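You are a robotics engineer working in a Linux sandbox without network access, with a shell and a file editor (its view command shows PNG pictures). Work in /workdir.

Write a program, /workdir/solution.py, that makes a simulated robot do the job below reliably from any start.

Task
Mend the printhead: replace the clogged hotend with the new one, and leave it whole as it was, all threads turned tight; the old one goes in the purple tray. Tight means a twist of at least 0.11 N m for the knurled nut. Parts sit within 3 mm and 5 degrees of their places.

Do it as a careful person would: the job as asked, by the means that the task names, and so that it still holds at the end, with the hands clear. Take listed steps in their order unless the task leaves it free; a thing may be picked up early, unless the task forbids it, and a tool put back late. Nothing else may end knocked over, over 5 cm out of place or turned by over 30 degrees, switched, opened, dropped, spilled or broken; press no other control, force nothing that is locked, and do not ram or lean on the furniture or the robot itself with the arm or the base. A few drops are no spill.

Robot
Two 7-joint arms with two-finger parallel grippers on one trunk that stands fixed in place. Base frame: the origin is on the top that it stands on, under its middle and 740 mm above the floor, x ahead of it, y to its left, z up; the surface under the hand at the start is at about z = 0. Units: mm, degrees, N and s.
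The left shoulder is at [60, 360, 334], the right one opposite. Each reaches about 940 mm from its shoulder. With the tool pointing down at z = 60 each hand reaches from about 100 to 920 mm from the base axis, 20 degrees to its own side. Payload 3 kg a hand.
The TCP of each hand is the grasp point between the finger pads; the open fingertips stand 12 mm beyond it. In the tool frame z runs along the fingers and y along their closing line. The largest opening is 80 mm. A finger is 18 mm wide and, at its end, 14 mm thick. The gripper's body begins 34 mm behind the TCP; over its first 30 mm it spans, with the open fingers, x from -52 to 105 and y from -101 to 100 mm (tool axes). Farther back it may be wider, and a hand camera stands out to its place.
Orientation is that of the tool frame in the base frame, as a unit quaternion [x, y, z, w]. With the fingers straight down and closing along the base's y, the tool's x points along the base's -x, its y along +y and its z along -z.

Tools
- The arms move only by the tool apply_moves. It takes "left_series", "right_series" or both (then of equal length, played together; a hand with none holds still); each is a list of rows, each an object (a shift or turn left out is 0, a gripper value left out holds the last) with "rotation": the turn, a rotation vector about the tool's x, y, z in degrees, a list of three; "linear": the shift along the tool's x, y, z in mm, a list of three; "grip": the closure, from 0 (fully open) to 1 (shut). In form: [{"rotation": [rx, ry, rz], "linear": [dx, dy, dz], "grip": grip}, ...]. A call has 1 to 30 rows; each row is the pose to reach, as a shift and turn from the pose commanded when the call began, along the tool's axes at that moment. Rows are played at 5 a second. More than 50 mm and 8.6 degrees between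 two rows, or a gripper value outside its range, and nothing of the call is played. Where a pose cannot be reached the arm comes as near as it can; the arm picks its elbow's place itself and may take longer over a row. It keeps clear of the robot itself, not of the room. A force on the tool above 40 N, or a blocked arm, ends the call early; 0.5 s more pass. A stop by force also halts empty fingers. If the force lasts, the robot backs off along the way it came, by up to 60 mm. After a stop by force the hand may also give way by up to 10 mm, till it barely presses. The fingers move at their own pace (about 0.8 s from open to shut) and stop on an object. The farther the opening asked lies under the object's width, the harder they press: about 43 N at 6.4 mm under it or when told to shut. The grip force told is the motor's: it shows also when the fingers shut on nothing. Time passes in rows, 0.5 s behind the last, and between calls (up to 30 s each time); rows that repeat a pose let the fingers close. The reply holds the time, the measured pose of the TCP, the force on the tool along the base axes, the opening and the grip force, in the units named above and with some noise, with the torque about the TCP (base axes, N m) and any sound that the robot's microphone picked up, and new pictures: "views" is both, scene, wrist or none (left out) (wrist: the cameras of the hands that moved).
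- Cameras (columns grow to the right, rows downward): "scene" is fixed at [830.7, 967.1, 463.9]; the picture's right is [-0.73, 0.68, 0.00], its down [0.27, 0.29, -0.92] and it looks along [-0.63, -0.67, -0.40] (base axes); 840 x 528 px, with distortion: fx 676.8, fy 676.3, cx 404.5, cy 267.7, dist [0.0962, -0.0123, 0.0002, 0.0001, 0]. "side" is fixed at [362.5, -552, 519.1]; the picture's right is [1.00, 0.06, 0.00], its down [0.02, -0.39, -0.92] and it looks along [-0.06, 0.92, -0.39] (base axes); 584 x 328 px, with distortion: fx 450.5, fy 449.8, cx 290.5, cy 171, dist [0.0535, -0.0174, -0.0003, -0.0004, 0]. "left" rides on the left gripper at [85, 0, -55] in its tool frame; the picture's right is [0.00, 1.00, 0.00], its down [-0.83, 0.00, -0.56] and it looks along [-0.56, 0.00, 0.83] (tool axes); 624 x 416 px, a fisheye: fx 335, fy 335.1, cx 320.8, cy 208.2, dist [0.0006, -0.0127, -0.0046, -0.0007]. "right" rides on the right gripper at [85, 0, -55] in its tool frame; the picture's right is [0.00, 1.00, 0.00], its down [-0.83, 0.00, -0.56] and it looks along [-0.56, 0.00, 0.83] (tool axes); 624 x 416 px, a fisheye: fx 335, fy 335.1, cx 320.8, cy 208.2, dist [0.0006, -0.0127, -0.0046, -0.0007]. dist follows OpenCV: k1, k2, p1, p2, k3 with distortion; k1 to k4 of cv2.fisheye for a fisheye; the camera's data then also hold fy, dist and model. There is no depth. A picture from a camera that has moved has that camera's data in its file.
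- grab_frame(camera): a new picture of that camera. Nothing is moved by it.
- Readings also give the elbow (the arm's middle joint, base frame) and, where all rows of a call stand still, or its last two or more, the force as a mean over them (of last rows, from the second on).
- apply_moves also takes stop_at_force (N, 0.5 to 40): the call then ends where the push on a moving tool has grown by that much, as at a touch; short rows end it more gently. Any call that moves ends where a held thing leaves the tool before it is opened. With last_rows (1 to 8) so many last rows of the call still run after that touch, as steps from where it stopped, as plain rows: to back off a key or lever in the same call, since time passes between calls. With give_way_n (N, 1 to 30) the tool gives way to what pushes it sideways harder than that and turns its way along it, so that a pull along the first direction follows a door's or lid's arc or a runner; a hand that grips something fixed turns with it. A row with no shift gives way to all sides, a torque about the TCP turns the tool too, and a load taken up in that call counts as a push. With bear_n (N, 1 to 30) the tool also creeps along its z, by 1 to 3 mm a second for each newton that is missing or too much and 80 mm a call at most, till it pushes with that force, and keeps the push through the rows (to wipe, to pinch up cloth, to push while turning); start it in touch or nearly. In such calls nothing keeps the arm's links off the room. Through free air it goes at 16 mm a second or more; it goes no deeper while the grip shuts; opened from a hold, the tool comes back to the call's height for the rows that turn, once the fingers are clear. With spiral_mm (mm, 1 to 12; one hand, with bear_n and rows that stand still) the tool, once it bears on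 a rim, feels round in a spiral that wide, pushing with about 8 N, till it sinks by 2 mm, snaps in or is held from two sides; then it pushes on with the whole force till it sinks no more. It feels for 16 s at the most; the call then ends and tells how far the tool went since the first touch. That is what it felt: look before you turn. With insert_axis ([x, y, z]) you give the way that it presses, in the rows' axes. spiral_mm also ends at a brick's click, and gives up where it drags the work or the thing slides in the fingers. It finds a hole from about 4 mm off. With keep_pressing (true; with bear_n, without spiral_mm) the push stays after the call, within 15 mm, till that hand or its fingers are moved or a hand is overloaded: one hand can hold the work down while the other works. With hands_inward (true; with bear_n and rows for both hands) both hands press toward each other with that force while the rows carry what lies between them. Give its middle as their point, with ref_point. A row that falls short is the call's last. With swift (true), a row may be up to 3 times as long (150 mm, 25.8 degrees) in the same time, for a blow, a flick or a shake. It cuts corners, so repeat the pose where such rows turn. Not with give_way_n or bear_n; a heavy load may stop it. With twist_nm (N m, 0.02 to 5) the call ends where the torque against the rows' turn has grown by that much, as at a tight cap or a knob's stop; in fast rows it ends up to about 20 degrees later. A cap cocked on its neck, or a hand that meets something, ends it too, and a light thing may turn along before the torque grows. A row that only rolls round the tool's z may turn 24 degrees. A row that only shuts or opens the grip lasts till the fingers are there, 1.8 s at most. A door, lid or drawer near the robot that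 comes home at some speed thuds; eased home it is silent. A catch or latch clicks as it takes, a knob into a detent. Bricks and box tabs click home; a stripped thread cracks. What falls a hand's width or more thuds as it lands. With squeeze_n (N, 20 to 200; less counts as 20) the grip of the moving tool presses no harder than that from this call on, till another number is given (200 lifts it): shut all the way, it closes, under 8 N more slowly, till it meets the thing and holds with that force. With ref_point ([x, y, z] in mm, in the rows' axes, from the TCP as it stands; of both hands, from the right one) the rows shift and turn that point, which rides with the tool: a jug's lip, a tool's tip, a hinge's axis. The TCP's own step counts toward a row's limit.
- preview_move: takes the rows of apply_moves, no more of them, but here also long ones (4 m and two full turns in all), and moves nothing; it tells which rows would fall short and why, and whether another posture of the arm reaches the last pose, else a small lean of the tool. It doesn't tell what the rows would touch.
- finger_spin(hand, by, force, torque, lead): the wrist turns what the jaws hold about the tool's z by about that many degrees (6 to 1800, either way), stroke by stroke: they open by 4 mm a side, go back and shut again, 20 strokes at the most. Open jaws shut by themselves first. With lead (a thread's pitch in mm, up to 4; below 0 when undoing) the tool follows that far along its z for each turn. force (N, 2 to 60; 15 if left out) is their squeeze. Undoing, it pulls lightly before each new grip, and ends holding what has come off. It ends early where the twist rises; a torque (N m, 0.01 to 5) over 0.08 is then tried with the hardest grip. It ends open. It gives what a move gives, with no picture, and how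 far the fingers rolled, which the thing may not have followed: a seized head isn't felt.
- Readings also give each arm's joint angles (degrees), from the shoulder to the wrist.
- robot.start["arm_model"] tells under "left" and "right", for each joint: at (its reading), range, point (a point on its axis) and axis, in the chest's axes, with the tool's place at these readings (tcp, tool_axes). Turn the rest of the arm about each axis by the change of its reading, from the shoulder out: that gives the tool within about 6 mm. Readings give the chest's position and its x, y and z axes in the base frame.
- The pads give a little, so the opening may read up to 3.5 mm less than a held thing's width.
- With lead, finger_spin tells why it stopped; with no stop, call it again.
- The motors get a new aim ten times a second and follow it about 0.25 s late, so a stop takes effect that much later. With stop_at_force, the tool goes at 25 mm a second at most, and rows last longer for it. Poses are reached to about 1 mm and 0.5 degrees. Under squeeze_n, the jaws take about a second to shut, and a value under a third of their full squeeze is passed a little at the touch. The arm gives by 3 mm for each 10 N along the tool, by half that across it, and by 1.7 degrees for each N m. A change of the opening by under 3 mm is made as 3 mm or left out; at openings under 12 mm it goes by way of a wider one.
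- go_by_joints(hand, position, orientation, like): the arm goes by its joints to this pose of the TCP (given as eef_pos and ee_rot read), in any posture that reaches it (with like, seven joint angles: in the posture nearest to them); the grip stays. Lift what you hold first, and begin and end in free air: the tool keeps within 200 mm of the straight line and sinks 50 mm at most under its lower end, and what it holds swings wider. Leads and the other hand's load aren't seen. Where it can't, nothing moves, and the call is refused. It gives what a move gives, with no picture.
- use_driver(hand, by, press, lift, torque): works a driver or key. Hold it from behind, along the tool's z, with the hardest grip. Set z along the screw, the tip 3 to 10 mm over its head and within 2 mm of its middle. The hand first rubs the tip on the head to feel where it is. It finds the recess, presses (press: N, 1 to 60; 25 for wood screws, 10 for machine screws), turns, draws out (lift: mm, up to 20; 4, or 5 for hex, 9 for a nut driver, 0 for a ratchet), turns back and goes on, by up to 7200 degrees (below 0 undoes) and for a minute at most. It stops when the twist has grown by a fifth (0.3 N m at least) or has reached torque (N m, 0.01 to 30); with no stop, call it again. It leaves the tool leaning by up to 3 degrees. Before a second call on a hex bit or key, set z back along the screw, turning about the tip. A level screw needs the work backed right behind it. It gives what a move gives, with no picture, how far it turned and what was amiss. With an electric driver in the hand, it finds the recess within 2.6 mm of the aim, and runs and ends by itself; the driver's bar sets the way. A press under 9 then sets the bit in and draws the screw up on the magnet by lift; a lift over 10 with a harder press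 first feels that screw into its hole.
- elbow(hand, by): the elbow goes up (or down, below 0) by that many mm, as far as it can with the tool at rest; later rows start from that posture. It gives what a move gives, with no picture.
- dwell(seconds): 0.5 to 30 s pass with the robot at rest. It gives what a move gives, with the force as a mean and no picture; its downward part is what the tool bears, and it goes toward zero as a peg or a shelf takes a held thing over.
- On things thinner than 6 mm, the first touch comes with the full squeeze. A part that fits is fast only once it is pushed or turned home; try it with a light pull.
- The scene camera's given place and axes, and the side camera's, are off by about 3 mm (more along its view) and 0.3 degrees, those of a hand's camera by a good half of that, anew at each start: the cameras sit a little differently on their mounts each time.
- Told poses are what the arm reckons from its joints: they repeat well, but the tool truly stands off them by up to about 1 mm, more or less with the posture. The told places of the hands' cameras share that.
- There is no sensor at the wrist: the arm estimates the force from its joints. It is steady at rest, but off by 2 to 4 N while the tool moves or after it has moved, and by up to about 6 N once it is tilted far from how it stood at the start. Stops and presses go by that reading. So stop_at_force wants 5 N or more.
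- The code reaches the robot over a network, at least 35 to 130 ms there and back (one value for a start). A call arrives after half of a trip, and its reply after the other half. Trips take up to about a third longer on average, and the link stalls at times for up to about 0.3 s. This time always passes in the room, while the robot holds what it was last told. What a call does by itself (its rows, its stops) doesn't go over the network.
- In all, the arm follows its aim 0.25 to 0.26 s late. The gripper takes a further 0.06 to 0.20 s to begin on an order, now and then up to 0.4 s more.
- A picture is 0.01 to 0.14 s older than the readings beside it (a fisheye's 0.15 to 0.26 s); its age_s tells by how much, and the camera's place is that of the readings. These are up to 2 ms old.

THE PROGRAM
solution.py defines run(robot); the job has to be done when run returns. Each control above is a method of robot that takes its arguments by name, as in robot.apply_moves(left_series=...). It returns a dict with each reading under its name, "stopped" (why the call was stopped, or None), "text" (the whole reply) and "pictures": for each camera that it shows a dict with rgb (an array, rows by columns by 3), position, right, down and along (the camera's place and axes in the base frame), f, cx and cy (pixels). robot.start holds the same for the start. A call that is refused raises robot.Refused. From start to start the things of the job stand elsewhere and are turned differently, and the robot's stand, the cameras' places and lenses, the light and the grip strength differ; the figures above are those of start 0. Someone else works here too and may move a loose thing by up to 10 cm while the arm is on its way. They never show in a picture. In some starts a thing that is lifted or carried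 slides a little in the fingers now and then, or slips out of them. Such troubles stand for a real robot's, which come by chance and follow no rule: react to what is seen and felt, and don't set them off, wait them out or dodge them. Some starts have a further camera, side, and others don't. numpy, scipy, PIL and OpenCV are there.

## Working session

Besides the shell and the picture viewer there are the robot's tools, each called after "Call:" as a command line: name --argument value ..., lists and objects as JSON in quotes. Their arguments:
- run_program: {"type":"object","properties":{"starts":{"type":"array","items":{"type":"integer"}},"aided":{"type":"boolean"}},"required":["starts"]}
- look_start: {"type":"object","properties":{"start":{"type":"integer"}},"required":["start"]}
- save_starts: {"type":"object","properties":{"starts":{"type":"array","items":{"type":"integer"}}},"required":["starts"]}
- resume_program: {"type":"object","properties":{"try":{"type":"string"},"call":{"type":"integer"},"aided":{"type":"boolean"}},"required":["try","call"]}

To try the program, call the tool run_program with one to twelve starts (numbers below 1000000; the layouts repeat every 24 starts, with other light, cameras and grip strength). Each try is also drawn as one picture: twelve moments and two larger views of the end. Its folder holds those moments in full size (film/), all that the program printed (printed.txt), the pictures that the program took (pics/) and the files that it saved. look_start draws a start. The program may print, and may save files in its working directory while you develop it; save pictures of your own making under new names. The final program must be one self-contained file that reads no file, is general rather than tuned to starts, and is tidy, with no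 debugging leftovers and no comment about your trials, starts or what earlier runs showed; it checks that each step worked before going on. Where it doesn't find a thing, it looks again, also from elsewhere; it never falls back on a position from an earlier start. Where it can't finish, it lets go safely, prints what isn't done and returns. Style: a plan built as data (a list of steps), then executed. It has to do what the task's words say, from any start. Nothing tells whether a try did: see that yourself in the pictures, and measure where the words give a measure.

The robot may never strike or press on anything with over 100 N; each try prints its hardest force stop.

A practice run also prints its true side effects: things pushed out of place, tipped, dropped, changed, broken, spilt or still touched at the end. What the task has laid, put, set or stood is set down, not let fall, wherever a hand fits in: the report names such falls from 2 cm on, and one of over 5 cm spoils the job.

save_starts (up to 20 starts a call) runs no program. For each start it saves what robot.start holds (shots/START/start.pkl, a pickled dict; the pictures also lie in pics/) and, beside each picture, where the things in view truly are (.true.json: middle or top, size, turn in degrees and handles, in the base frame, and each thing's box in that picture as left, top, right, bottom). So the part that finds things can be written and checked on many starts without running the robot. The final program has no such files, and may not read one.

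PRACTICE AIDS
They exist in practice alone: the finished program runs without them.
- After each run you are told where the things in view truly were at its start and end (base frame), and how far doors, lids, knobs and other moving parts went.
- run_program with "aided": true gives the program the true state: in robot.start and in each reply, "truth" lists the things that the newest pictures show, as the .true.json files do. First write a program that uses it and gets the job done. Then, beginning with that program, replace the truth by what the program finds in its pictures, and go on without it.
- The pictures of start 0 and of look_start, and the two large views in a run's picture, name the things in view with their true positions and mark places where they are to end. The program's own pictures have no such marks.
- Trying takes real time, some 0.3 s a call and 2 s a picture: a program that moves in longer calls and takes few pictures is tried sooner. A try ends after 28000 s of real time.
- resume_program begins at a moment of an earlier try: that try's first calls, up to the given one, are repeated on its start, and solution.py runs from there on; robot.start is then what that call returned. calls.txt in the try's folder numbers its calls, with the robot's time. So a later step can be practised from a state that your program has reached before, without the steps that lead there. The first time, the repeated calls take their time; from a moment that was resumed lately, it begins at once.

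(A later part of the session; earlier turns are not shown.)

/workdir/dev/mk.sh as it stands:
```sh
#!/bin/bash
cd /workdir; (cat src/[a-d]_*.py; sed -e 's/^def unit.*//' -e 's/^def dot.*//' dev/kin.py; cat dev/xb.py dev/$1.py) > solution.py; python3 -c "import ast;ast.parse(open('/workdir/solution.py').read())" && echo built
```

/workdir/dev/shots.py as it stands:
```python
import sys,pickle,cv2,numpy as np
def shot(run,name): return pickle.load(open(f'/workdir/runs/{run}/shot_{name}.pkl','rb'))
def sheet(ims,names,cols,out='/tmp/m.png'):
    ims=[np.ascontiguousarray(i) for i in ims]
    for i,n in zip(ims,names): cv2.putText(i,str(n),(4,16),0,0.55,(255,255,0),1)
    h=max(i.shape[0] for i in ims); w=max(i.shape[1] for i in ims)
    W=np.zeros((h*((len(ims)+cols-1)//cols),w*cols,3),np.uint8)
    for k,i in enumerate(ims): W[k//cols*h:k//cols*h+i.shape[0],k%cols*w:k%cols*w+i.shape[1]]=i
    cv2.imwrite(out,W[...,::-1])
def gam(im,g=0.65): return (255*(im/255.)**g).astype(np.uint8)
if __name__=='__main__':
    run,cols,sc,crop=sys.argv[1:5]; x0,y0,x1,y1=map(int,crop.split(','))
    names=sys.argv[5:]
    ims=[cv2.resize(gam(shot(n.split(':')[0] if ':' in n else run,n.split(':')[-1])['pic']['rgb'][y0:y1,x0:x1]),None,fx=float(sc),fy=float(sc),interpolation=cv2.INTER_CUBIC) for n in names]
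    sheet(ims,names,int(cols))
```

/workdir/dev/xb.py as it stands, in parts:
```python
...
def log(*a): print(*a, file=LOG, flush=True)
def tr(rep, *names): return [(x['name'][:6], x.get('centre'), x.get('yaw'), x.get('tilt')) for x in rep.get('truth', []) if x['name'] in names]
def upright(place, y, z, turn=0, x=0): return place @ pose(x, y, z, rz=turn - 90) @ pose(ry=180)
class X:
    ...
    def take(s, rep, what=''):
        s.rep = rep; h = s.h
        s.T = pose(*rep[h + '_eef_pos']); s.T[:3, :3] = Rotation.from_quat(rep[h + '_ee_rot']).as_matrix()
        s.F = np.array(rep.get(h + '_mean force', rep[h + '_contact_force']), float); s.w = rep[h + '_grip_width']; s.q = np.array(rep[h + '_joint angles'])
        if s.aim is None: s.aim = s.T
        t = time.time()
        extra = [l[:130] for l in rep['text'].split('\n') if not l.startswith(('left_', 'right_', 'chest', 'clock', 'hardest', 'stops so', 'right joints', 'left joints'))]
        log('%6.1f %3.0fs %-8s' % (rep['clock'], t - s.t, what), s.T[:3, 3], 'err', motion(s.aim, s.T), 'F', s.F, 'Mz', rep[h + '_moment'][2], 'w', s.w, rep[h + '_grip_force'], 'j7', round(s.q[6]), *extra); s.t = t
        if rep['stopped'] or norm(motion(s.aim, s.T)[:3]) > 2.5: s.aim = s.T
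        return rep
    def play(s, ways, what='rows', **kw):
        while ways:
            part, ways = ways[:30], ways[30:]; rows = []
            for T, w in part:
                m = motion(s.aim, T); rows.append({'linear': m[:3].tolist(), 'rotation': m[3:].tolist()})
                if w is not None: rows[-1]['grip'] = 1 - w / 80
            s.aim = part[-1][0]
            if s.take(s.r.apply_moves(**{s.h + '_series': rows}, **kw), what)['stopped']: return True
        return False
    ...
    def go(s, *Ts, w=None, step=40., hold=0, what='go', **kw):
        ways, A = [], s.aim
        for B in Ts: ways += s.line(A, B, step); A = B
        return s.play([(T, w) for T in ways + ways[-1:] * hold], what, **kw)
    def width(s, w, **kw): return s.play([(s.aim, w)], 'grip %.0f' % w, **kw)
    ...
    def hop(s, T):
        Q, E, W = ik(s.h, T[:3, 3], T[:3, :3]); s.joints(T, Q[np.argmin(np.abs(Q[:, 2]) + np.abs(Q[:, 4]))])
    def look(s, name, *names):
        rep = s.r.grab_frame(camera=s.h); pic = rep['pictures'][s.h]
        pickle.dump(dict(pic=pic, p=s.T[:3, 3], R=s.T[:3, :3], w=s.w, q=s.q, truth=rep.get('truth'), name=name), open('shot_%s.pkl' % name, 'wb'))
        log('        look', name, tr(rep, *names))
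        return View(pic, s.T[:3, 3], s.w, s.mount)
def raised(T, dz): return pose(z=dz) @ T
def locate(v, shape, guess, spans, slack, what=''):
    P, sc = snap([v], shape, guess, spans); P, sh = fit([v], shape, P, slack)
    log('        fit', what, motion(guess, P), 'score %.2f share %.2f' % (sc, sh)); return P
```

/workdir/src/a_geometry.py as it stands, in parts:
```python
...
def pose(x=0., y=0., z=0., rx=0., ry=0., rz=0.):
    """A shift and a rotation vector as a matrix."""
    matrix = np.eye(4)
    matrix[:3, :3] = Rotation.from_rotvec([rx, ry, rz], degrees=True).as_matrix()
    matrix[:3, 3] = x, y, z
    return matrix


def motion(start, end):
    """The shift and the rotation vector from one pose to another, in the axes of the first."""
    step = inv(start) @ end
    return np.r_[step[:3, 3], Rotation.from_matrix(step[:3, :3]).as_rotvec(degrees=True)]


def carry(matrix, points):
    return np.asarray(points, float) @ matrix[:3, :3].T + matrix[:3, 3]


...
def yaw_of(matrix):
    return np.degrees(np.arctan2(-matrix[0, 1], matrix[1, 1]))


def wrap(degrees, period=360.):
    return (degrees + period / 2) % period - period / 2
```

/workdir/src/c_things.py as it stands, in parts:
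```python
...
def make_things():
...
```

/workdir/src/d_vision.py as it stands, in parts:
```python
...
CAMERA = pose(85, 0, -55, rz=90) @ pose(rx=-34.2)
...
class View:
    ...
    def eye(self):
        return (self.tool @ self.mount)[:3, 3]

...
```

```bash
cd /workdir; grep -A400 "look clamp_held0" runs/012_start4/log.txt | grep -E " go  |bottom" | cut -c1-135 | sed -e 's/\.0,/,/g' ; python3 dev/shots.py 012_start4 3 1.5 120,60,520,380 new_held new_in new_in2 clamp_held0 clamp_held6 old_in
```

```text
 322.4   5s go       [ 555.9 -370.9  123.2] err [-0.21 -0.07 -0.08  0.05 -0.22  0.04] F [-1.4 -1.  -0.7] Mz 0.01 w 51.7 24.5 j7 -28
  bottom at [ -0.08  19.72 105.08] offset 0 0
 325.1   9s go       [ 555.9 -370.6  103.2] err [-0.34  0.2  -0.08  0.05 -0.22  0.04] F [-1.1 -0.9 -1.3] Mz 0.28 w 51.7 24.8 j7 -28
  bottom at [ 0.18 19.58 85.08] IN [('head c', [552, -373, 51.0], 117, 0), ('new ho', [576, -361, 45.0], 117, 0), ('neck c'
 326.3   5s go       [ 555.7 -370.7  128.9] err [-0.12  0.2  -0.28  0.05 -0.22  0.04] F [-1.1 -0.9 -1.9] Mz -0.22 w 51.7 24.5 j7 -28
 327.3   6s go       [ 555.1 -371.   123. ] err [-0.33  0.37  0.11  0.05 -0.22  0.05] F [-0.9 -2.2 -0.9] Mz 0.03 w 51.7 24.3 j7 -28
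  bottom at [  0.35  20.39 104.89] offset 0 0.8
 330.1  10s go       [ 555.7 -370.7  106. ] err [-1.    0.36 -2.89 -0.03 -0.36 -0.06] F [ 2.6 -0.6 -2.2] Mz 0.02 w 51.7 24.0 j7 -29 sto
  bottom at [ 0.37 19.68 87.89] STOP [('head c', [552, -373, 51.0], 117, 0), ('new ho', [576, -361, 45.0], 117, 0), ('neck 
 331.3   4s go       [ 554.1 -372.4  128.7] err [ 1.19 -0.42 -0.09 -0.08  0.33 -0.06] F [ 0.1 -0.8 -1.9] Mz -0.16 w 51.7 24.3 j7 -29
 332.4   5s go       [ 555.4 -372.4  122.3] err [ 1.33 -1.1   0.05 -0.08  0.33  0.28] F [-0.4 -0.3 -0.7] Mz 0.08 w 51.7 24.2 j7 -28
  bottom at [ -1.07  20.64 104.95] offset 0 -0.8
 335.0   9s go       [ 555.8 -371.2  106.3] err [ 0.43 -0.21 -3.95 -0.05  0.22  0.16] F [ 0.9 -0.7 -1.4] Mz 0.06 w 51.7 24.7 j7 -28 sto
  bottom at [-0.19 19.7  88.95] STOP [('head c', [552, -373, 51.0], 117, 0), ('new ho', [576, -361, 45.0], 117, 0), ('neck 
 336.2   4s go       [ 555.6 -371.3  127.8] err [ 0.65 -0.21  0.05 -0.05  0.22  0.16] F [-1.5 -1.1 -2. ] Mz -0.24 w 51.7 23.7 j7 -28
 337.3   5s go       [ 554.1 -371.4  122.4] err [ 0.94 -0.02  0.38 -0.08  0.33  0.06] F [-1.4 -1.3 -0.9] Mz 0.05 w 51.7 24.7 j7 -28
  bottom at [  0.81  21.05 104.62] offset 0.8 0
 339.1   6s go       [ 555.5 -371.2  115. ] err [ -0.4   -0.47 -12.22   0.14  -0.08  -0.05] F [ 2.9 -0.9 -1.8] Mz 0.01 w 51.7 23.9 j7 -
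  bottom at [ 0.28 19.57 97.22] STOP [('head c', [552, -374, 51.0], 117, 0), ('new ho', [576, -361, 45.0], 117, 0), ('neck 
 340.1   4s go       [ 554.  -371.5  128.9] err [ 1.07 -0.06 -0.62 -0.03  0.11  0.06] F [-0.3 -0.3 -1.8] Mz -0.07 w 51.7 24.0 j7 -28
 341.1   5s go       [ 553.3 -372.7  123.5] err [ 0.92  0.02 -0.22 -0.03  0.11  0.02] F [ 0.  -0.1 -1.3] Mz -0.04 w 51.7 24.5 j7 -28
  bottom at [  0.03  22.35 105.22] offset 0 1.4
 342.7   5s go       [ 553.8 -372.6  118.4] err [  0.43  -0.11 -15.12   0.08   0.14   0.02] F [-0.2 -0.2 -0.3] Mz 0.07 w 51.7 24.9 j7 -
  bottom at [ -0.14  21.87 100.12] STOP [('head c', [552, -374, 51.0], 117, 0), ('new ho', [576, -361, 45.0], 117, 0), ('ne
 343.8   4s go       [ 553.3 -372.3  128.7] err [ 0.74  0.38  0.08 -0.03  0.11  0.02] F [-0.4 -0.5 -1.4] Mz -0.09 w 51.7 24.6 j7 -28
 344.8   5s go       [ 554.9 -372.3  122.7] err [ 1.04  0.76  0.12 -0.03  0.11  0.01] F [-1.7 -1.   0. ] Mz -0.02 w 51.7 24.5 j7 -28
  bottom at [ -0.63  21.07 104.88] offset -1.4 0
 346.8   8s go       [ 555.8 -371.9  112.3] err [ 0.05  0.71 -9.48 -0.03  0.11 -0.1 ] F [ 0.  -0.4 -1. ] Mz 0.03 w 51.7 23.9 j7 -28 sto
  bottom at [-0.68 20.09 94.48] STOP [('head c', [552, -374, 51.0], 117, 0), ('new ho', [576, -361, 45.0], 117, 0), ('neck 
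 347.8   4s go       [ 555.7 -373.2  128.7] err [ 0.73 -0.41 -0.38 -0.03  0.11  0.01] F [-0.4 -0.5 -1.3] Mz -0.1 w 51.7 23.6 j7 -28
 348.8   6s go       [ 554.5 -372.3  122.3] err [ 0.57 -0.31 -0.48 -0.03  0.11  0.02] F [-0.3 -0.5 -0.4] Mz -0.01 w 51.7 24.4 j7 -28
  bottom at [ -0.3   20.61 105.48] offset 0 0
 350.5   6s go       [ 555.  -372.   117.9] err [ -0.01  -0.26 -16.08   0.16  -0.2   -0.2 ] F [ 0.3  0.2 -0.1] Mz -0.03 w 51.7 24.7 j7 
  bottom at [ -0.32  19.92 101.08] STOP [('head c', [552, -374, 51.0], 117, 0), ('new ho', [576, -361, 45.0], 117, 0), ('ne
```

View /tmp/m.png

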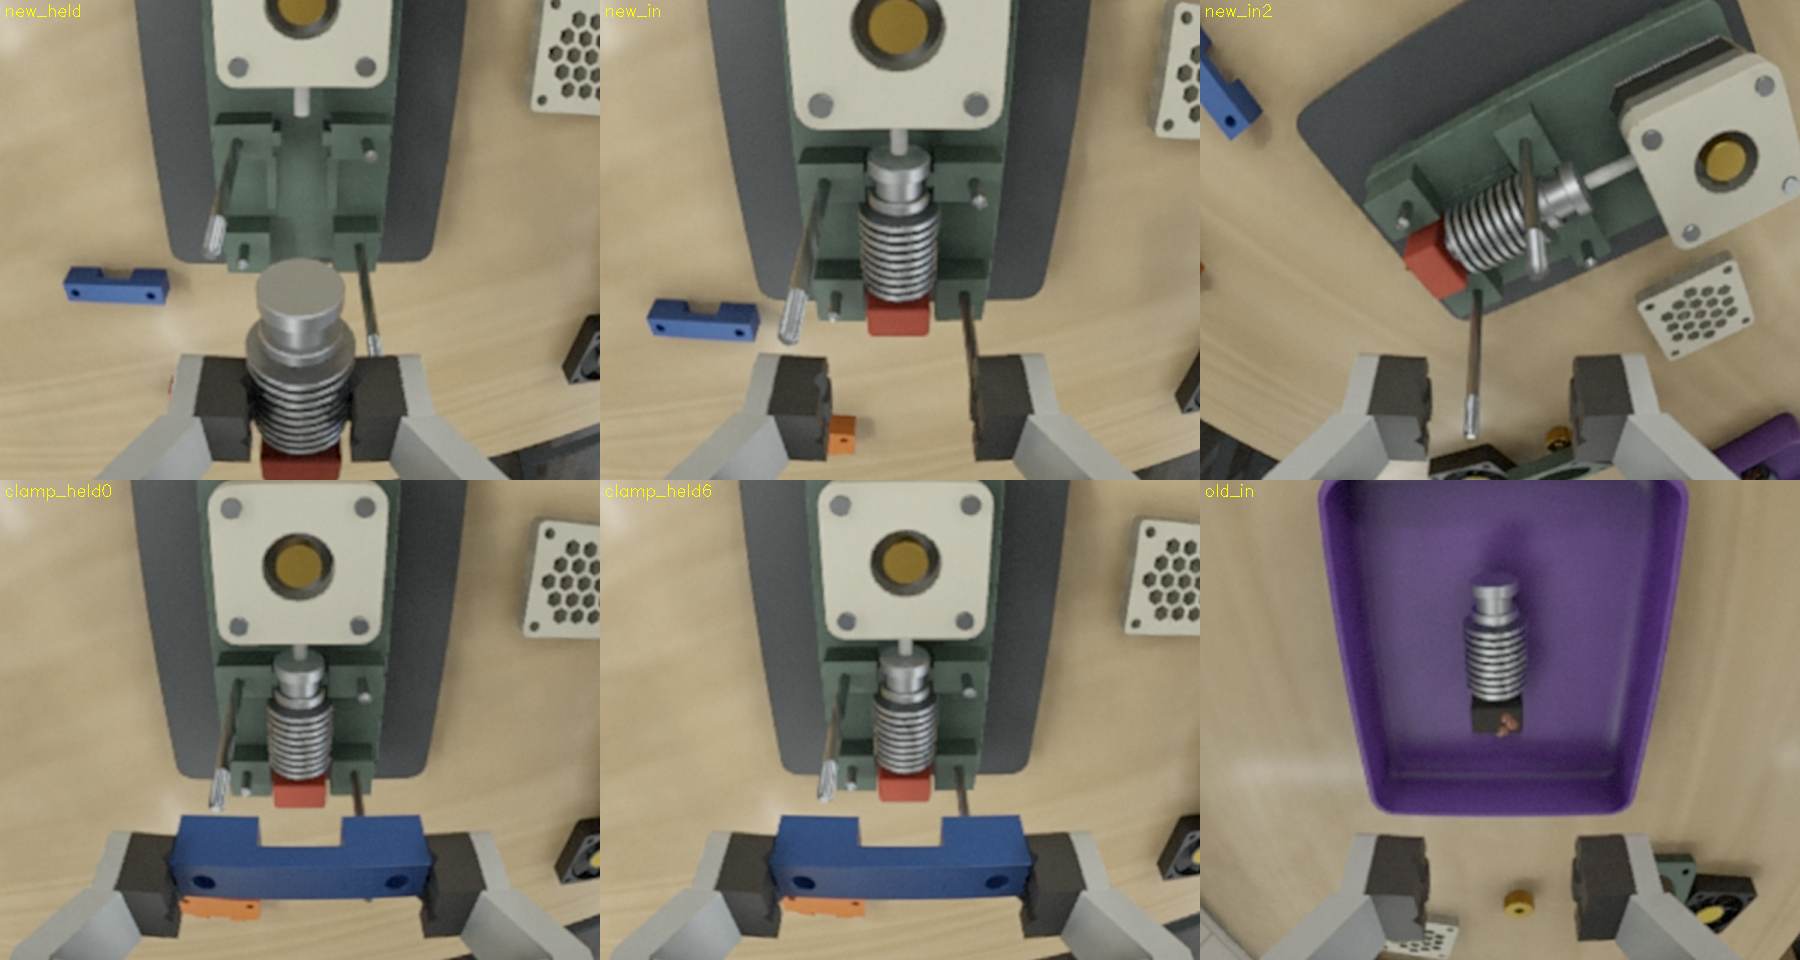

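```bash
cd /workdir; cut -c1-520 runs/007_start28/log.txt | sed -e 's/q \[[^]]*\]//' -e 's/right joints allow.*\] //' | tail -n 16; echo; grep -A3 "nut0_undone" runs/006_start4/log.txt | cut -c1-200;  grep -B1 -A1 stroke runs/006_start4/log.txt | cut -c1-170 | head -24
```

```text
   4.2   10s go         [ 580.7 -335.8  130.3] F [-0.2  0.   0.3] M [0.13, -0.18, 0.05] w 25.7 0.1 
        err [ 0.12 -0.05  0.3 ] [ 0.36 -0.03  0.34]
   5.2    3s go         [ 580.  -336.1  105.1] F [ 0.4 -0.6  1.3] M [0.13, -0.07, -0.06] w 25.7 0.0 
        err [-0.58 -0.35 -0.4 ] [-0.11 -0.03  0.  ]
         [(118.0, 0, 551.0, -374.0, 51.0), (118.0, 0, 581.0, -336.0, 98.0)]
   7.7   32s roll -100  [ 581.2 -336.2  105.3] F [ 5.4 -1.6  1.4] M [0.15, -0.11, -0.06] w 17.2 17.7 
         [(118.0, 0, 551.0, -374.0, 51.0), (-158.0, 0, 581.0, -336.0, 98.0)]
   9.7   14s grip 26    [ 581.2 -336.2  105.3] F [-0.3 -0.1  1.3] M [0.13, -0.12, -0.04] w 26.1 0.0 
  19.9   99s spin 0.15  [ 580.4 -334.   105.4] F [ 1.  -0.2  1.2] M [0.09, -0.04, 0.15] w 27.4 0.1  fingers rolled: 200.0 strokes: 2
         [(118.0, 0, 551.0, -374.0, 51.0), (106.0, 0, 581.0, -336.0, 98.0)]
  46.4  207s spin 0.15  [ 580.4 -334.2  105.2] F [-1.3 -1.  -0.7] M [0.2, -0.23, 0.07] w 28.1 0.2  fingers rolled: 131.0 strokes: 3 stopped: the twist at the wrist rose to the torque asked for
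         [(119.0, 0, 551.0, -373.0, 51.0), (106.0, 0, 580.0, -334.0, 98.0)]
  55.3   84s spin 0.22  [ 580.4 -334.8  105.2] F [ 0.2 -0.1  2. ] M [0.06, -0.09, -0.06] w 28.1 0.1  fingers rolled: 90.0 strokes: 2
         [(119.0, 0, 551.0, -373.0, 51.0), (105.0, 0, 580.0, -334.0, 98.0)]
  70.0  119s spin 0.30  [ 580.1 -334.3  105.2] F [0.9 0.1 0.4] M [0.01, 0.0, 0.18] w 28.1 0.1  fingers rolled: 90.0 strokes: 2
         [(119.0, 0, 551.0, -373.0, 51.0), (105.0, 0, 580.0, -334.0, 98.0)]

        snap nut0_undone
  70.0   13s go         [ 580.5 -335.3  124.5] F [-0.3 -1.1 -1.8] M [0.18, 0.06, -0.2] w 17.1 18.8 q [-43, 22, 44, 132, -27, 34, -181]
        err [ 0.3 -0.2  0. ] [-0.02  0.11  0.25]
[('head carriage', [551.0, -373.0, 51.0], 118.0, 0), ('knurled nut', [564.0, -389.0, 98.0], 118.0, 0), ('knurled nut', [580.0, -335.0, 118.0], 154.0, 0)]
        snap nut0_open
  21.0   52s stroke     [ 580.4 -335.3  105.7] F [-0.2 -1.  -0.8] M [0.22, -0.07, 0.08] w 25.0 0.1 q [10, 18, -7, 134, 5, 28, 84]
[('head carriage', [551.0, -374.0, 51.0], 118.0, 0), ('knurled nut', [564.0, -389.0, 98.0], 118.0, 0), ('knurled nut', [580.0, -335.0, 98.0], 38.0, 0)]
  27.2   48s stroke     [ 580.9 -335.3  106.3] F [ 0.1 -0.4  0.5] M [0.16, -0.17, -0.05] w 25.3 0.1 q [11, 18, -7, 133, 5, 29, 84]
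[('head carriage', [551.0, -374.0, 51.0], 118.0, 0), ('knurled nut', [564.0, -389.0, 98.0], 118.0, 0), ('knurled nut', [580.0, -335.0, 99.0], -34.0, 0)]
  33.5   51s stroke     [ 580.4 -335.5  106.6] F [ 0.5  0.3 -0.8] M [0.19, -0.06, -0.11] w 25.0 0.1 q [11, 18, -7, 134, 5, 28, 84]
[('head carriage', [551.0, -374.0, 51.0], 118.0, 0), ('knurled nut', [564.0, -389.0, 98.0], 118.0, 0), ('knurled nut', [580.0, -335.0, 100.0], -110.0, 0)]
  39.6   34s stroke     [ 580.6 -335.6  107.7] F [-0.8 -1.2 -1.2] M [0.27, -0.16, -0.05] w 25.2 0.1 q [10, 18, -7, 134, 5, 29, 84]
[('head carriage', [551.0, -373.0, 51.0], 118.0, 0), ('knurled nut', [564.0, -389.0, 98.0], 118.0, 0), ('knurled nut', [580.0, -335.0, 100.0], 177.0, 0)]
  46.1   40s stroke     [ 580.2 -335.7  108.2] F [ 0.1 -0.8  0.1] M [0.19, -0.03, 0.11] w 25.0 0.1 q [10, 18, -7, 134, 5, 28, 84]
[('head carriage', [551.0, -373.0, 51.0], 118.0, 0), ('knurled nut', [564.0, -389.0, 98.0], 118.0, 0), ('knurled nut', [580.0, -335.0, 101.0], 98.0, 0)]
  52.4   34s stroke     [ 580.7 -335.8  108.4] F [ 0.1 -0.9  0.1] M [0.23, -0.02, 0.02] w 25.3 0.1 q [10, 18, -7, 134, 5, 29, 84]
[('head carriage', [551.0, -373.0, 51.0], 118.0, 0), ('knurled nut', [564.0, -389.0, 98.0], 118.0, 0), ('knurled nut', [580.0, -335.0, 101.0], 20.0, 0)]
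  58.7   37s stroke     [ 580.6 -335.5  109.1] F [-0.6 -1.3 -0.4] M [0.16, 0.01, -0.05] w 25.0 0.1 q [10, 18, -7, 133, 4, 29, 85]
[('head carriage', [551.0, -373.0, 51.0], 118.0, 0), ('knurled nut', [564.0, -389.0, 98.0], 118.0, 0), ('knurled nut', [580.0, -335.0, 102.0], -55.0, 0)]
  65.1   39s stroke     [ 580.4 -335.4  109. ] F [-0.1 -0.8  0.3] M [0.32, -0.03, -0.09] w 25.4 0.0 q [11, 18, -8, 134, 5, 29, 84]
[('head carriage', [551.0, -373.0, 51.0], 118.0, 0), ('knurled nut', [564.0, -389.0, 98.0], 118.0, 0), ('knurled nut', [580.0, -335.0, 102.0], -134.0, 0)]
  68.7   40s stroke     [ 580.2 -335.1  109.5] F [-1.6  0.2 -0.4] M [0.43, -0.08, -0.16] w 17.1 19.7 q [-42, 24, 42, 132, -30, 33, -180]
[('head carriage', [551.0, -373.0, 51.0], 118.0, 0), ('knurled nut', [564.0, -389.0, 98.0], 118.0, 0), ('knurled nut', [580.0, -335.0, 103.0], 155.0, 0)]
--
        snap nut1_open
  91.9   68s stroke     [ 563.5 -389.3  106.1] F [-0.9 -1.7 -0.9] M [0.32, -0.21, 0.0] w 25.2 0.1 q [-2, 16, -1, 137, 2, 27, 95]
[('head carriage', [551.0, -373.0, 51.0], 118.0, 0), ('knurled nut', [564.0, -389.0, 98.0], 47.0, 0), ('knurled nut', [499.0, -200.0, 6.0], -21.0, 0)]
  98.3   82s stroke     [ 563.3 -388.9  107. ] F [ 0.  -1.4 -0.7] M [0.27, -0.03, -0.01] w 25.1 0.1 q [-2, 16, -1, 137, 1, 28, 95]
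```

```bash
cd /workdir; python3 - <<'E'
s=open('dev/xb.py').read()
s=s.replace("        if rep['stopped'] or norm(motion(s.aim, s.T)[:3]) > 2.5: s.aim = s.T\n",
"""        if rep['stopped'] and "row's line" in rep['text']:
            way = [A @ pose(*motion(A, B) * k / 20) for A, B in zip(s.way, s.way[1:]) for k in range(21)]
            s.aim = min(way, key=lambda A: norm(motion(A, s.T)))
        elif rep['stopped'] or norm(motion(s.aim, s.T)[:3]) > 2.5: s.aim = s.T
""")
s=s.replace("            s.aim = part[-1][0]\n","            s.way = [s.aim] + [T for T, w in part]; s.aim = part[-1][0]\n")
s=s.replace("l[:130]","l[:70]")
open('dev/xb.py','w').write(s)
E
cat > dev/e10.py <<'E'
def run(robot):
    a = X(robot, 'right', CAMERA @ pose(0.23, -0.78, -1.14, -0.09, -0.02, 0.32))
    th = make_things(); H = pose(573.45, -361.9, -1.0, rz=117); C = th['carriage'].shape
    X(robot, 'left', CAMERA).hop(pose(360, 660, 430, rz=45) @ pose(ry=180))
    a.go(upright(H, 0, 220)); a.hop(upright(H, 0, 220))
    def pick(t, P, N):
        a.go(raised(a.aim, max(0, 150 - a.aim[2, 3]) + .1)); a.hop(upright(P, 0, 150)); a.go(upright(P, 0, 50), w=t.width + 12, hold=2)
        P = locate(a.look(t.name[:3] + '0', *N), t.shape, P, [4, 4, 0, 0, 0, 5 * (t.period > 1)], [2, 2, .5, 0, 0, 2 * (t.period > 1)], t.name)
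        a.go(upright(P, *t.grip), step=10); a.width(t.width - 4 + (t.period == 1)); held = inv(a.T) @ P
        a.go(upright(P, 0, 150)); return held
    def trials(t, held, offsets, N, deep=12):
        nonlocal H
        goal = lambda z, dx=0, dy=0, rz=0: H @ pose(t.seat[0, 3] + dx, t.seat[1, 3] + dy, z, rz=rz) @ pose(rz=yaw_of(upright(np.eye(4), 0, 0) @ held)) @ inv(upright(np.eye(4), 0, 0) @ held @ pose()) @ upright(np.eye(4), 0, 0)
        def goal(z, dx=0, dy=0, rz=0):
            G = upright(H, 0, 0, rz); G = G @ pose(rz=wrap(yaw_of(G @ held) - yaw_of(H) - rz, max(t.period, 90)) * (t.period > 1))
            G[:3, 3] += carry(H, [t.seat[0, 3] + dx, t.seat[1, 3] + dy, z]) - (G @ held)[:3, 3]; return G
        a.hop(goal(135))
        for k, (dx, dy, rz) in enumerate(offsets):
            a.go(goal(111), step=10, hold=3)
            v = a.look('%s_held%d' % (t.name[:3], k), *N)
            if k == 0 or k == len(offsets) - 1:
                P = locate(v, t.shape, v.tool @ held, [0, 3, 3, 0, 0, 0] if t.period > 1 else [0, 2, 0, 0, 0, 0], [.5, 2, 1, 2, 0, 1] if t.period > 1 else [.5, 1, .2, 0, 0, 0], 'in hand'); held = inv(v.tool) @ P
            v.blinds.append((t.shape, v.tool @ held)); H = locate(v, C, H, [3, 3, 0, 0, 0, 2], [2, 2, .02, 0, 0, 2], 'head')
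            a.go(goal(104, dx, dy, rz), step=4); at = motion(H @ t.seat, a.T @ held); log('  TRY', (dx, dy, rz), 'at', at)
            stop = a.go(goal(101 - deep, dx, dy, rz), step=2, stop_at_force=12); log('    ', 'STOP' if stop else 'IN', motion(H @ pose(*t.seat[:2, 3]), a.T @ held), 'F', a.F, tr(a.rep, *N))
        return goal, stop
    N = ('head carriage', 'neck clamp'); t = th['clamp']
    held = pick(t, pose(680, -410, -.5, rz=117), N)
    goal, stop = trials(t, held, [(0, 1, 0), (0, -1, 0), (1, 0, 0), (-1, 0, 0), (0, 1.6, 0), (0, -1.6, 0), (0, 0, 0)], N)
    if stop: return
    a.go(goal(60), step=6, stop_at_force=15); a.go(goal(48), step=2, stop_at_force=8); log('low', motion(H, a.T)); a.look('clamp_low', *N); a.width(60); a.go(upright(H, 10, 120), hold=2)
    v = a.look('clamp_in', *N); H = locate(v, C, H, [3, 3, 0, 0, 0, 2], [2, 2, .02, 0, 0, 2], 'head'); locate(v, t.shape, H @ t.seat, [0, 0, 6, 0, 0, 0], [.3, .3, 2, 1, 1, .3], 'seated')
    N = ('head carriage', 'fan grille'); t = th['grille']
    held = pick(t, pose(480, -279, -.5, rz=119), N)
    goal, stop = trials(t, held, [(0, 1, 0), (-1, 0, 0), (0, 0, 1.5), (0, -1.5, 0), (0, 0, 0)], N)
    if stop: return
    a.go(goal(66), step=6, stop_at_force=15); a.go(goal(57), step=2, stop_at_force=8); log('low', motion(H, a.T)); a.width(60); a.go(upright(H, 0, 125), hold=2)
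    v = a.look('grille_in', *N); H = locate(v, C, H, [3, 3, 0, 0, 0, 2], [2, 2, .02, 0, 0, 2], 'head'); locate(v, t.shape, H @ pose(z=59), [0, 0, 6, 0, 0, 0], [.3, .3, 2, 1, 1, .3], 'seated')
    N = ('head carriage', 'knurled nut'); t = th['front nut']
    held = pick(t, pose(499, -200, -.5, rz=117), N)
    goal, stop = trials(t, held, [(0, 1, 0), (0, -1.6, 0), (0, 0, 0)], N, 8)
    z = motion(H, a.T @ held)[2]; a.go(goal(z - .3)); G = a.aim
    for k in range(3):
        sweep = 216 if k else 120
        n = sweep // 24
        ways = [(a.aim, 15)] + [(a.aim @ pose(z=.7 * 24 * i / 360, rz=24 * i), 15) for i in range(1, n + 1)]
        a.play(ways, 'turn'); log('   ', tr(a.rep, *N))
        B = a.aim; a.go(raised(B, 3), step=1, stop_at_force=6); log('   pull', tr(a.rep, *N)); a.go(B, step=2)
        a.play([(B, 25)] + [(B @ pose(rz=-24 * i), 25) for i in range(1, 10)], 'back')
    print('done', a.rep['clock'])
E
dev/mk.sh e10
```

```text
built
```

Call:
resume_program --try "006_start4" --call 140 --aided true

```text
start 4: the program ran to its end; ended at 399 s after 111 calls; force stops 1, the hardest at 40 N; side effects: none; picture: runs/013_start4/film.png
truly, at the start (base frame, mm): head carriage middle [551.0, -374.0, 51.0], turned 118.0 degrees; new hotend middle [669.0, -227.0, 11.0], turned -63.0 degrees; neck clamp middle [555.0, -372.0, 52.0], turned 118.0 degrees; cooling duct middle [598.0, -349.0, 52.0], turned 118.0 degrees; fan shroud middle [572.0, -363.0, 64.0], turned 118.0 degrees; head fan middle [572.0, -363.0, 76.0], turned 118.0 degrees; fan grille middle [572.0, -363.0, 88.0], turned 118.0 degrees; knurled nut middle [564.0, -390.0, 98.0], turned 118.0 degrees; knurled nut middle [581.0, -336.0, 98.0], turned 118.0 degrees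; clogged hotend middle [576.0, -361.0, 45.0], turned 118.0 degrees; purple tray top [378.0, -81.0, 4.0], turned 132.0 degrees; leaflet middle [360.0, -526.0, 133.0], turned 142.0 degrees; purple tray middle [378.0, -81.0, 14.0], turned 132.0 degrees; sun gear middle [195.0, -293.0, 19.0], turned 131.0 degrees
truly, at the end (base frame, mm): head carriage middle [551.0, -372.0, 51.0], turned 117.0 degrees; new hotend middle [669.0, -227.0, 11.0], turned -63.0 degrees; neck clamp middle [555.0, -370.0, 52.0], turned 117.0 degrees; cooling duct middle [747.0, -332.0, 7.0], turned 112.0 degrees; fan shroud middle [544.0, -143.0, 12.0], turned 126.0 degrees; head fan middle [601.0, -130.0, 8.0], turned 117.0 degrees; fan grille middle [480.0, -279.0, 4.0], turned 119.0 degrees; knurled nut middle [546.0, -175.0, 6.0], turned -16.0 degrees; knurled nut middle [581.0, -334.0, 101.0], turned 160.0 degrees; clogged hotend middle [576.0, -359.0, 45.0], turned 118.0 degrees; purple tray top [378.0, -81.0, 4.0], turned 132.0 degrees; leaflet middle [359.0, -526.0, 133.0], turned 142.0 degrees; purple tray middle [378.0, -81.0, 14.0], turned 132.0 degrees; sun gear middle [195.0, -293.0, 19.0], turned 131.0 degrees
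done 399.0
```

```bash
cd /workdir; cut -c1-250 runs/013_start4/log.txt | sed -e 's/\.0,/,/g' -e 's/\.0\]/]/g' -e "s/('head c', //" | grep -v -E " go  |joints|look .*held|start" 
```

```text
        look cla0 [[552, -373, 51], 117, 0), ('neck c', [680, -410, 7], 117, 0)]
        fit clamp [-0.01 -0.03 -0.44  0.    0.   -0.25] score 1.43 share 0.96
 263.8   3s grip 48  [ 680.2 -410.1   16.6] err [-0.11 -0.17 -0.04 -0.    0.   -0.18] F [-0.13 -0.58 -1.  ] Mz -0.02 w 51.7 25.0 j7 -32
        fit in hand [-0.42 -0.78 -0.29  0.79 -0.    0.07] score 1.11 share 0.82
        fit head [-0.07  0.16 -0.    0.    0.    0.14] score 1.48 share 0.96
  TRY (0, 1, 0) at [-0.13  0.77 59.27  0.79  0.    0.16]
     IN [ 0.36 -0.2  89.38  0.7   0.14  0.41] F [ 2.4  0.2 -0.5] [[552, -373, 51], 117, 0), ('neck c', [555, -371, 97], 117, 0)]
        fit head [-0.34  0.23  0.    0.    0.   -0.08] score 1.44 share 0.94
  TRY (0, -1, 0) at [ 0.17 -0.8  59.27  0.79  0.    0.24]
     IN [ 0.17 -1.02 88.87  0.79  0.    0.24] F [-1.  -0.9  0.5] [[552, -373, 51], 117, 0), ('neck c', [555, -371, 96], 117, 0)]
        fit head [-0.11 -0.15 -0.    0.    0.   -0.04] score 1.48 share 0.96
  TRY (1, 0, 0) at [ 0.94  0.02 58.97  0.79  0.    0.28]
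     IN [ 0.53 -0.33 88.77  0.79 -0.   -0.19] F [-1.  -0.2  0. ] [[552, -373, 51], 117, 0), ('neck c', [555, -371, 96], 117, 0)]
        fit head [ 0.29 -0.04 -0.    0.    0.    0.07] score 1.49 share 0.96
  TRY (-1, 0, 0) at [-1.11  0.3  59.18  0.79 -0.   -0.25]
     IN [-0.67 -0.38 89.18  0.79 -0.   -0.25] F [-0.2 -1.  -1.5] [[552, -373, 51], 117, 0), ('neck c', [555, -372, 95], 117, 3)]
        fit head [-0.1   0.15 -0.    0.    0.   -0.04] score 1.48 share 0.96
  TRY (0, 1.6, 0) at [ 0.28  1.84 59.28  0.79 -0.   -0.21]
     IN [ 0.07 -0.15 89.68  0.56  0.05 -0.07] F [ 1.3 -0.1  1.2] [[552, -373, 51], 117, 0), ('neck c', [555, -371, 96], 117, 3)]
        fit head [-0.02 -0.08 -0.    0.    0.   -0.08] score 1.47 share 0.95
  TRY (0, -1.6, 0) at [-0.12 -1.92 59.48  0.79 -0.   -0.13]
     STOP [ -0.3   -2.28 101.78   0.79  -0.    -0.13] F [-0.6 -0.6 -0.4] [[552, -373, 51], 117, 0), ('neck c', [557, -371, 108], 117, 3)]
        fit in hand [-0.06 -0.39 -0.87 -1.68  0.    0.19] score 1.21 share 0.88
        fit head [ 0.08 -0.01 -0.    0.    0.    0.03] score 1.49 share 0.96
  TRY (0, 0, 0) at [ 0.31 -0.32 59.   -0.89 -0.    0.03]
     IN [-0.01 -0.27 88.8  -0.89 -0.    0.03] F [-0.5 -1.4  0.2] [[552, -373, 51], 117, 0), ('neck c', [555, -371, 96], 117, 3)]
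low [  0.12  20.19  67.81 127.31 127.21  -0.4 ]
        look clamp_low [[552, -373, 51], 117, 0), ('neck c', [555, -371, 56], 117, 3)]
 307.4   6s grip 60  [ 554.7 -371.6   66.8] err [-0.18 -0.18 -1.1   0.28 -0.17 -0.03] F [ 0.59 -0.94  2.61] Mz 0.08 w 59.7 0.0 j7 -28
        look clamp_in [[552, -373, 51], 117, 0), ('neck c', [556, -371, 52], 117, 0)]
        fit head [-0.23  0.03  0.    0.    0.   -0.06] score 1.49 share 0.90
        fit seated [ 0.01 -0.33  0.61  0.16 -0.04 -0.01] score 1.23 share 0.91
        look gri0 [[552, -373, 51], 117, 0), ('fan gr', [480, -279, 4], 119, 0)]
        fit grille [-0.68 -0.5  -0.35  0.    0.   -0.41] score 1.39 share 0.98
 315.5   3s grip 46  [ 480.1 -278.9   29.2] err [-0.05  0.09 -0.    0.    0.   -0.  ] F [-0.22 -1.46 -0.81] Mz 0.02 w 45.6 0.1 j7 -13
        fit in hand [ 0.2  -1.65  3.31 -1.19 -0.   -0.15] score 0.08 share 0.12
        fit head [ 0.17 -0.06  0.    0.    0.    0.  ] score 1.49 share 0.99
  TRY (0, 1, 0) at [ 0.31  1.21 20.16 -1.07 -0.03 -0.12]
     IN [ 0.18  1.17 89.16 -1.07 -0.03 -0.12] F [-0.8 -0.1 -0.5] [[552, -373, 51], 117, 0), ('fan gr', [480, -279, 4], 119, 0)]
        fit head [-0.12  0.22 -0.    0.    0.    0.04] score 1.49 share 0.99
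  TRY (-1, 0, 0) at [-1.13  0.34 20.77 -1.07 -0.03 -0.16]
     IN [-0.95  0.47 88.57 -1.07 -0.03 -0.16] F [-0.7 -1.4 -0.7] [[552, -373, 51], 117, 0), ('fan gr', [480, -279, 4], 119, 0)]
        fit head [ 0.02 -0.23 -0.    0.    0.   -0.01] score 1.49 share 1.00
  TRY (0, 0, 1.5) at [-0.21  0.1  19.57 -1.08 -0.04  1.27]
     IN [-0.21 -0.12 88.87 -1.08 -0.04  1.27] F [-1.3 -0.6 -0.7] [[552, -373, 51], 117, 0), ('fan gr', [480, -279, 4], 119, 0)]
        fit head [-0.03  0.31  0.    0.    0.   -0.  ] score 1.49 share 0.99
  TRY (0, -1.5, 0) at [ 0.12 -0.94 19.87 -1.05  0.08  0.19]
     IN [-0.15 -1.26 88.87 -1.05  0.08  0.19] F [ 0.2 -1.1 -1.3] [[552, -373, 51], 117, 0), ('fan gr', [480, -279, 4], 119, 0)]
        fit in hand [ 0.24 -2.09 -0.25 -0.21  0.   -0.12] score 0.13 share 0.12
        fit head [ 0.21 -0.17 -0.    0.    0.    0.01] score 1.49 share 0.98
  TRY (0, 0, 0) at [ 0.01  0.25 20.05 -1.28 -0.03  0.06]
     IN [-0.01  0.08 89.06 -1.37  0.1   0.06] F [-1.1 -0.8  0.3] [[552, -373, 51], 117, 0), ('fan gr', [480, -279, 4], 119, 0)]
low [   0.39    4.14   83.41 -126.79 -127.54   -0.06]
 348.8   2s grip 60  [ 569.4 -363.8   82.3] err [-0.03  0.12  0.63  0.08  0.14 -0.06] F [-0.86 -0.56  0.6 ] Mz 0.06 w 59.7 0.0 j7 -29
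        look grille_in [[552, -373, 51], 117, 0), ('fan gr', [480, -279, 4], 119, 0)]
        fit head [ 0.04 -0.07 -0.    0.    0.    0.  ] score 1.50 share 0.97
        fit seated [-0.08  0.28 -0.23 -0.44 -0.61 -0.04] score 0.21 share 0.22
        look fro0 [[552, -373, 51], 117, 0), ('knurle', [546, -175, 6], -16, 0), ('knurle', [499, -200, 6], -21, 0)]
        fit front nut [-0.53  0.08 -0.07  0.    0.   -0.  ] score 1.16 share 0.85
 356.9   2s grip 15  [ 499.3 -200.    12.9] err [-0.35  0.39  0.03  0.22  0.05  0.07] F [-0.55 -0.89 -0.36] Mz 0.08 w 17.1 19.6 j7 -2
        fit in hand [ 0.1   0.15 -0.04 -0.   -0.   -0.  ] score 1.08 share 0.57
        fit head [ 0.1  -0.03 -0.    0.    0.    0.11] score 1.48 share 0.90
  TRY (0, 1, 0) at [ 0.19  0.51 12.   -0.13 -0.56 -0.07]
     STOP [ 0.08  0.79 96.6  -0.11 -0.45 -0.18] F [ 0.  -1.  -0.2] [[551, -373, 51], 117, 0), ('knurle', [546, -175, 6], -16, 0), ('knurle', [581, -335, 102], -20, 0)]
        fit head [ 0.74  0.35 -0.    0.    0.    0.35] score 1.48 share 0.91
  TRY (0, -1.6, 0) at [-0.22 -1.61 12.1  -0.11  0.03  0.05]
     STOP [  0.17  -2.38 101.1   -0.11   0.03   0.05] F [-0.3 -1.1 -1.3] [[551, -373, 51], 118, 0), ('knurle', [546, -175, 6], -16, 0), ('knurle', [584, -333, 107], -19, 15)]
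        fit in hand [-0.03  1.6   0.01  0.    0.    0.  ] score 0.37 share 0.32
        fit head [-0.13 -0.13 -0.    0.    0.   -0.04] score 1.47 share 0.92
  TRY (0, 0, 0) at [-0.02  0.09 12.21 -0.11  0.03  0.08]
     STOP [ 0.19  1.42 96.02  0.22 -0.05  0.08] F [-3.3 -2.5 -4.5] [[551, -372, 51], 118, 0), ('knurle', [546, -175, 6], -16, 0), ('knurle', [581, -334, 102], -18, 0)]
 377.0   9s turn     [ 582.  -334.6  110.8] err [-1.16 -1.06 -2.8  -0.16  0.    0.3 ] F [-4.3 -4.6 -1.6] Mz 0.08 w 17.1 19.3 j7 87
    [[551, -372, 51], 117, 0), ('knurle', [546, -175, 6], -16, 0), ('knurle', [582, -334, 104], -138, 0)]
   pull [[551, -372, 51], 117, 0), ('knurle', [546, -175, 6], -16, 0), ('knurle', [583, -333, 107], -138, 0)]
 382.1   6s back     [ 582.3 -334.   108.4] err [-0.34 -0.57  2.4   0.12 -0.1  -0.3 ] F [-0.3 -1.  -0.7] Mz -0.03 w 25.0 0.0 j7 -113
 384.9  14s turn     [ 581.7 -333.8  107.6] err [ 0.78 -0.35  2.78  0.08 -0.08  0.49] F [-2.1 -1.2 -0.9] Mz -0.02 w 17.1 18.7 j7 88
    [[551, -372, 51], 117, 0), ('knurle', [546, -175, 6], -16, 0), ('knurle', [581, -334, 102], 11, 0)]
   pull [[551, -372, 51], 117, 0), ('knurle', [546, -175, 6], -16, 0), ('knurle', [581, -334, 102], 11, 0)]
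 390.4   5s back     [ 582.3 -334.8  108. ] err [ 1.17  0.03 -0.4   0.39 -0.08 -0.17] F [-1.1 -1.2 -1. ] Mz 0.0 w 25.1 0.1 j7 -112
 393.4  12s turn     [ 581.9 -334.2  107.6] err [-0.39  0.22 -0.42  0.09  0.24  0.25] F [-1.7  1.2 -1.9] Mz -0.13 w 17.1 18.2 j7 89
    [[551, -372, 51], 117, 0), ('knurle', [546, -175, 6], -16, 0), ('knurle', [581, -334, 101], 159, 0)]
   pull [[551, -372, 51], 117, 0), ('knurle', [546, -175, 6], -16, 0), ('knurle', [581, -334, 101], 159, 0)]
 399.0   6s back     [ 582.6 -334.   107.8] err [ 0.65 -0.65 -0.62 -0.01  0.14 -0.53] F [-0.1 -1.6  0. ] Mz -0.01 w 25.0 0.0 j7 -111
```

```bash
cd /workdir; grep -A4 "look gri0" runs/013_start4/log.txt | cut -c1-260;  grep -B3 "look gri0" runs/013_start4/log.txt | cut -c1-260; grep -B3 -A3 "^low" runs/013_start4/log.txt | head -8 | cut -c1-200;  python3 dev/shots.py 013_start4 3 1 0,0,624,416 gri0 clamp_low clamp_in fro0 fro_held0 fro_held2
```

```text
        look gri0 [('head c', [552.0, -373.0, 51.0], 117.0, 0), ('fan gr', [480.0, -279.0, 4.0], 119.0, 0)]
        fit grille [-0.68 -0.5  -0.35  0.    0.   -0.41] score 1.39 share 0.98
 314.3   4s go       [ 480.1 -279.    29.2] err [  0.42   0.63 -16.55  -0.03   0.11  -0.01] F [-0.1 -1.3 -0.9] Mz 0.02 w 62.7 0.0 j7 -13 stopped in row 4 (right hand): the force on the tool passed its limit 
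 315.5   3s grip 46  [ 480.1 -278.9   29.2] err [-0.05  0.09 -0.    0.    0.   -0.  ] F [-0.22 -1.46 -0.81] Mz 0.02 w 45.6 0.1 j7 -13
 316.7   2s go       [ 480.5 -279.5  149.9] err [ 0.3  -0.   -0.75  0.    0.   -0.01] F [-1.  -0.6 -1. ] Mz -0.25 w 45.6 0.1 j7 -18
 309.8   3s go       [ 564.4 -366.5  150.3] err [-0.1   0.27 -0.2   0.16 -0.2   0.05] F [ 0.1 -1.   0. ] Mz -0.06 w 59.7 0.0 j7 -27
 311.1   2s joints   [ 479.8 -278.8  150.2] err [ 0.08  0.27 -0.7   0.33  0.09  0.04] F [-0.4 -2.1 -0.1] Mz -0.14 w 59.7 0.1 j7 -18
 312.7   3s go       [ 480.1 -278.9   49.5] err [-0.14  0.04  0.   -0.11 -0.03 -0.07] F [-0.87 -0.85 -0.13] Mz 0.1 w 62.7 0.0 j7 -15
        look gri0 [('head c', [552.0, -373.0, 51.0], 117.0, 0), ('fan gr', [480.0, -279.0, 4.0], 119.0, 0)]
     IN [-0.01 -0.27 88.8  -0.89 -0.    0.03] F [-0.5 -1.4  0.2] [('head c', [552.0, -373.0, 51.0], 117.0, 0), ('neck c', [555.0, -371.0, 96.0], 117.0, 3)]
 304.4   6s go       [ 554.6 -371.1   78. ] err [-0.32  0.31 -0.3   0.    0.   -0.03] F [-1.1 -1.8  0.8] Mz 0.15 w 51.7 25.1 j7 -28
 306.2   6s go       [ 555.3 -371.3   66.8] err [-0.85 -0.19 -1.1   0.16 -0.2  -0.03] F [-0.7 -1.5  3.6] Mz 0.17 w 51.7 25.1 j7 -28
low [  0.12  20.19  67.81 127.31 127.21  -0.4 ]
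        look clamp_low [('head c', [552.0, -373.0, 51.0], 117.0, 0), ('neck c', [555.0, -371.0, 56.0], 117.0, 3)]
 307.4   6s grip 60  [ 554.7 -371.6   66.8] err [-0.18 -0.18 -1.1   0.28 -0.17 -0.03] F [ 0.59 -0.94  2.61] Mz 0.08 w 59.7 0.0 j7 -28
 308.8   3s go       [ 564.7 -366.6  119.3] err [-0.32  0.05 -0.31  0.16 -0.2   0.05] F [-1.02 -0.71 -1.36] Mz -0.14 w 59.7 0.1 j7 -27
--
```

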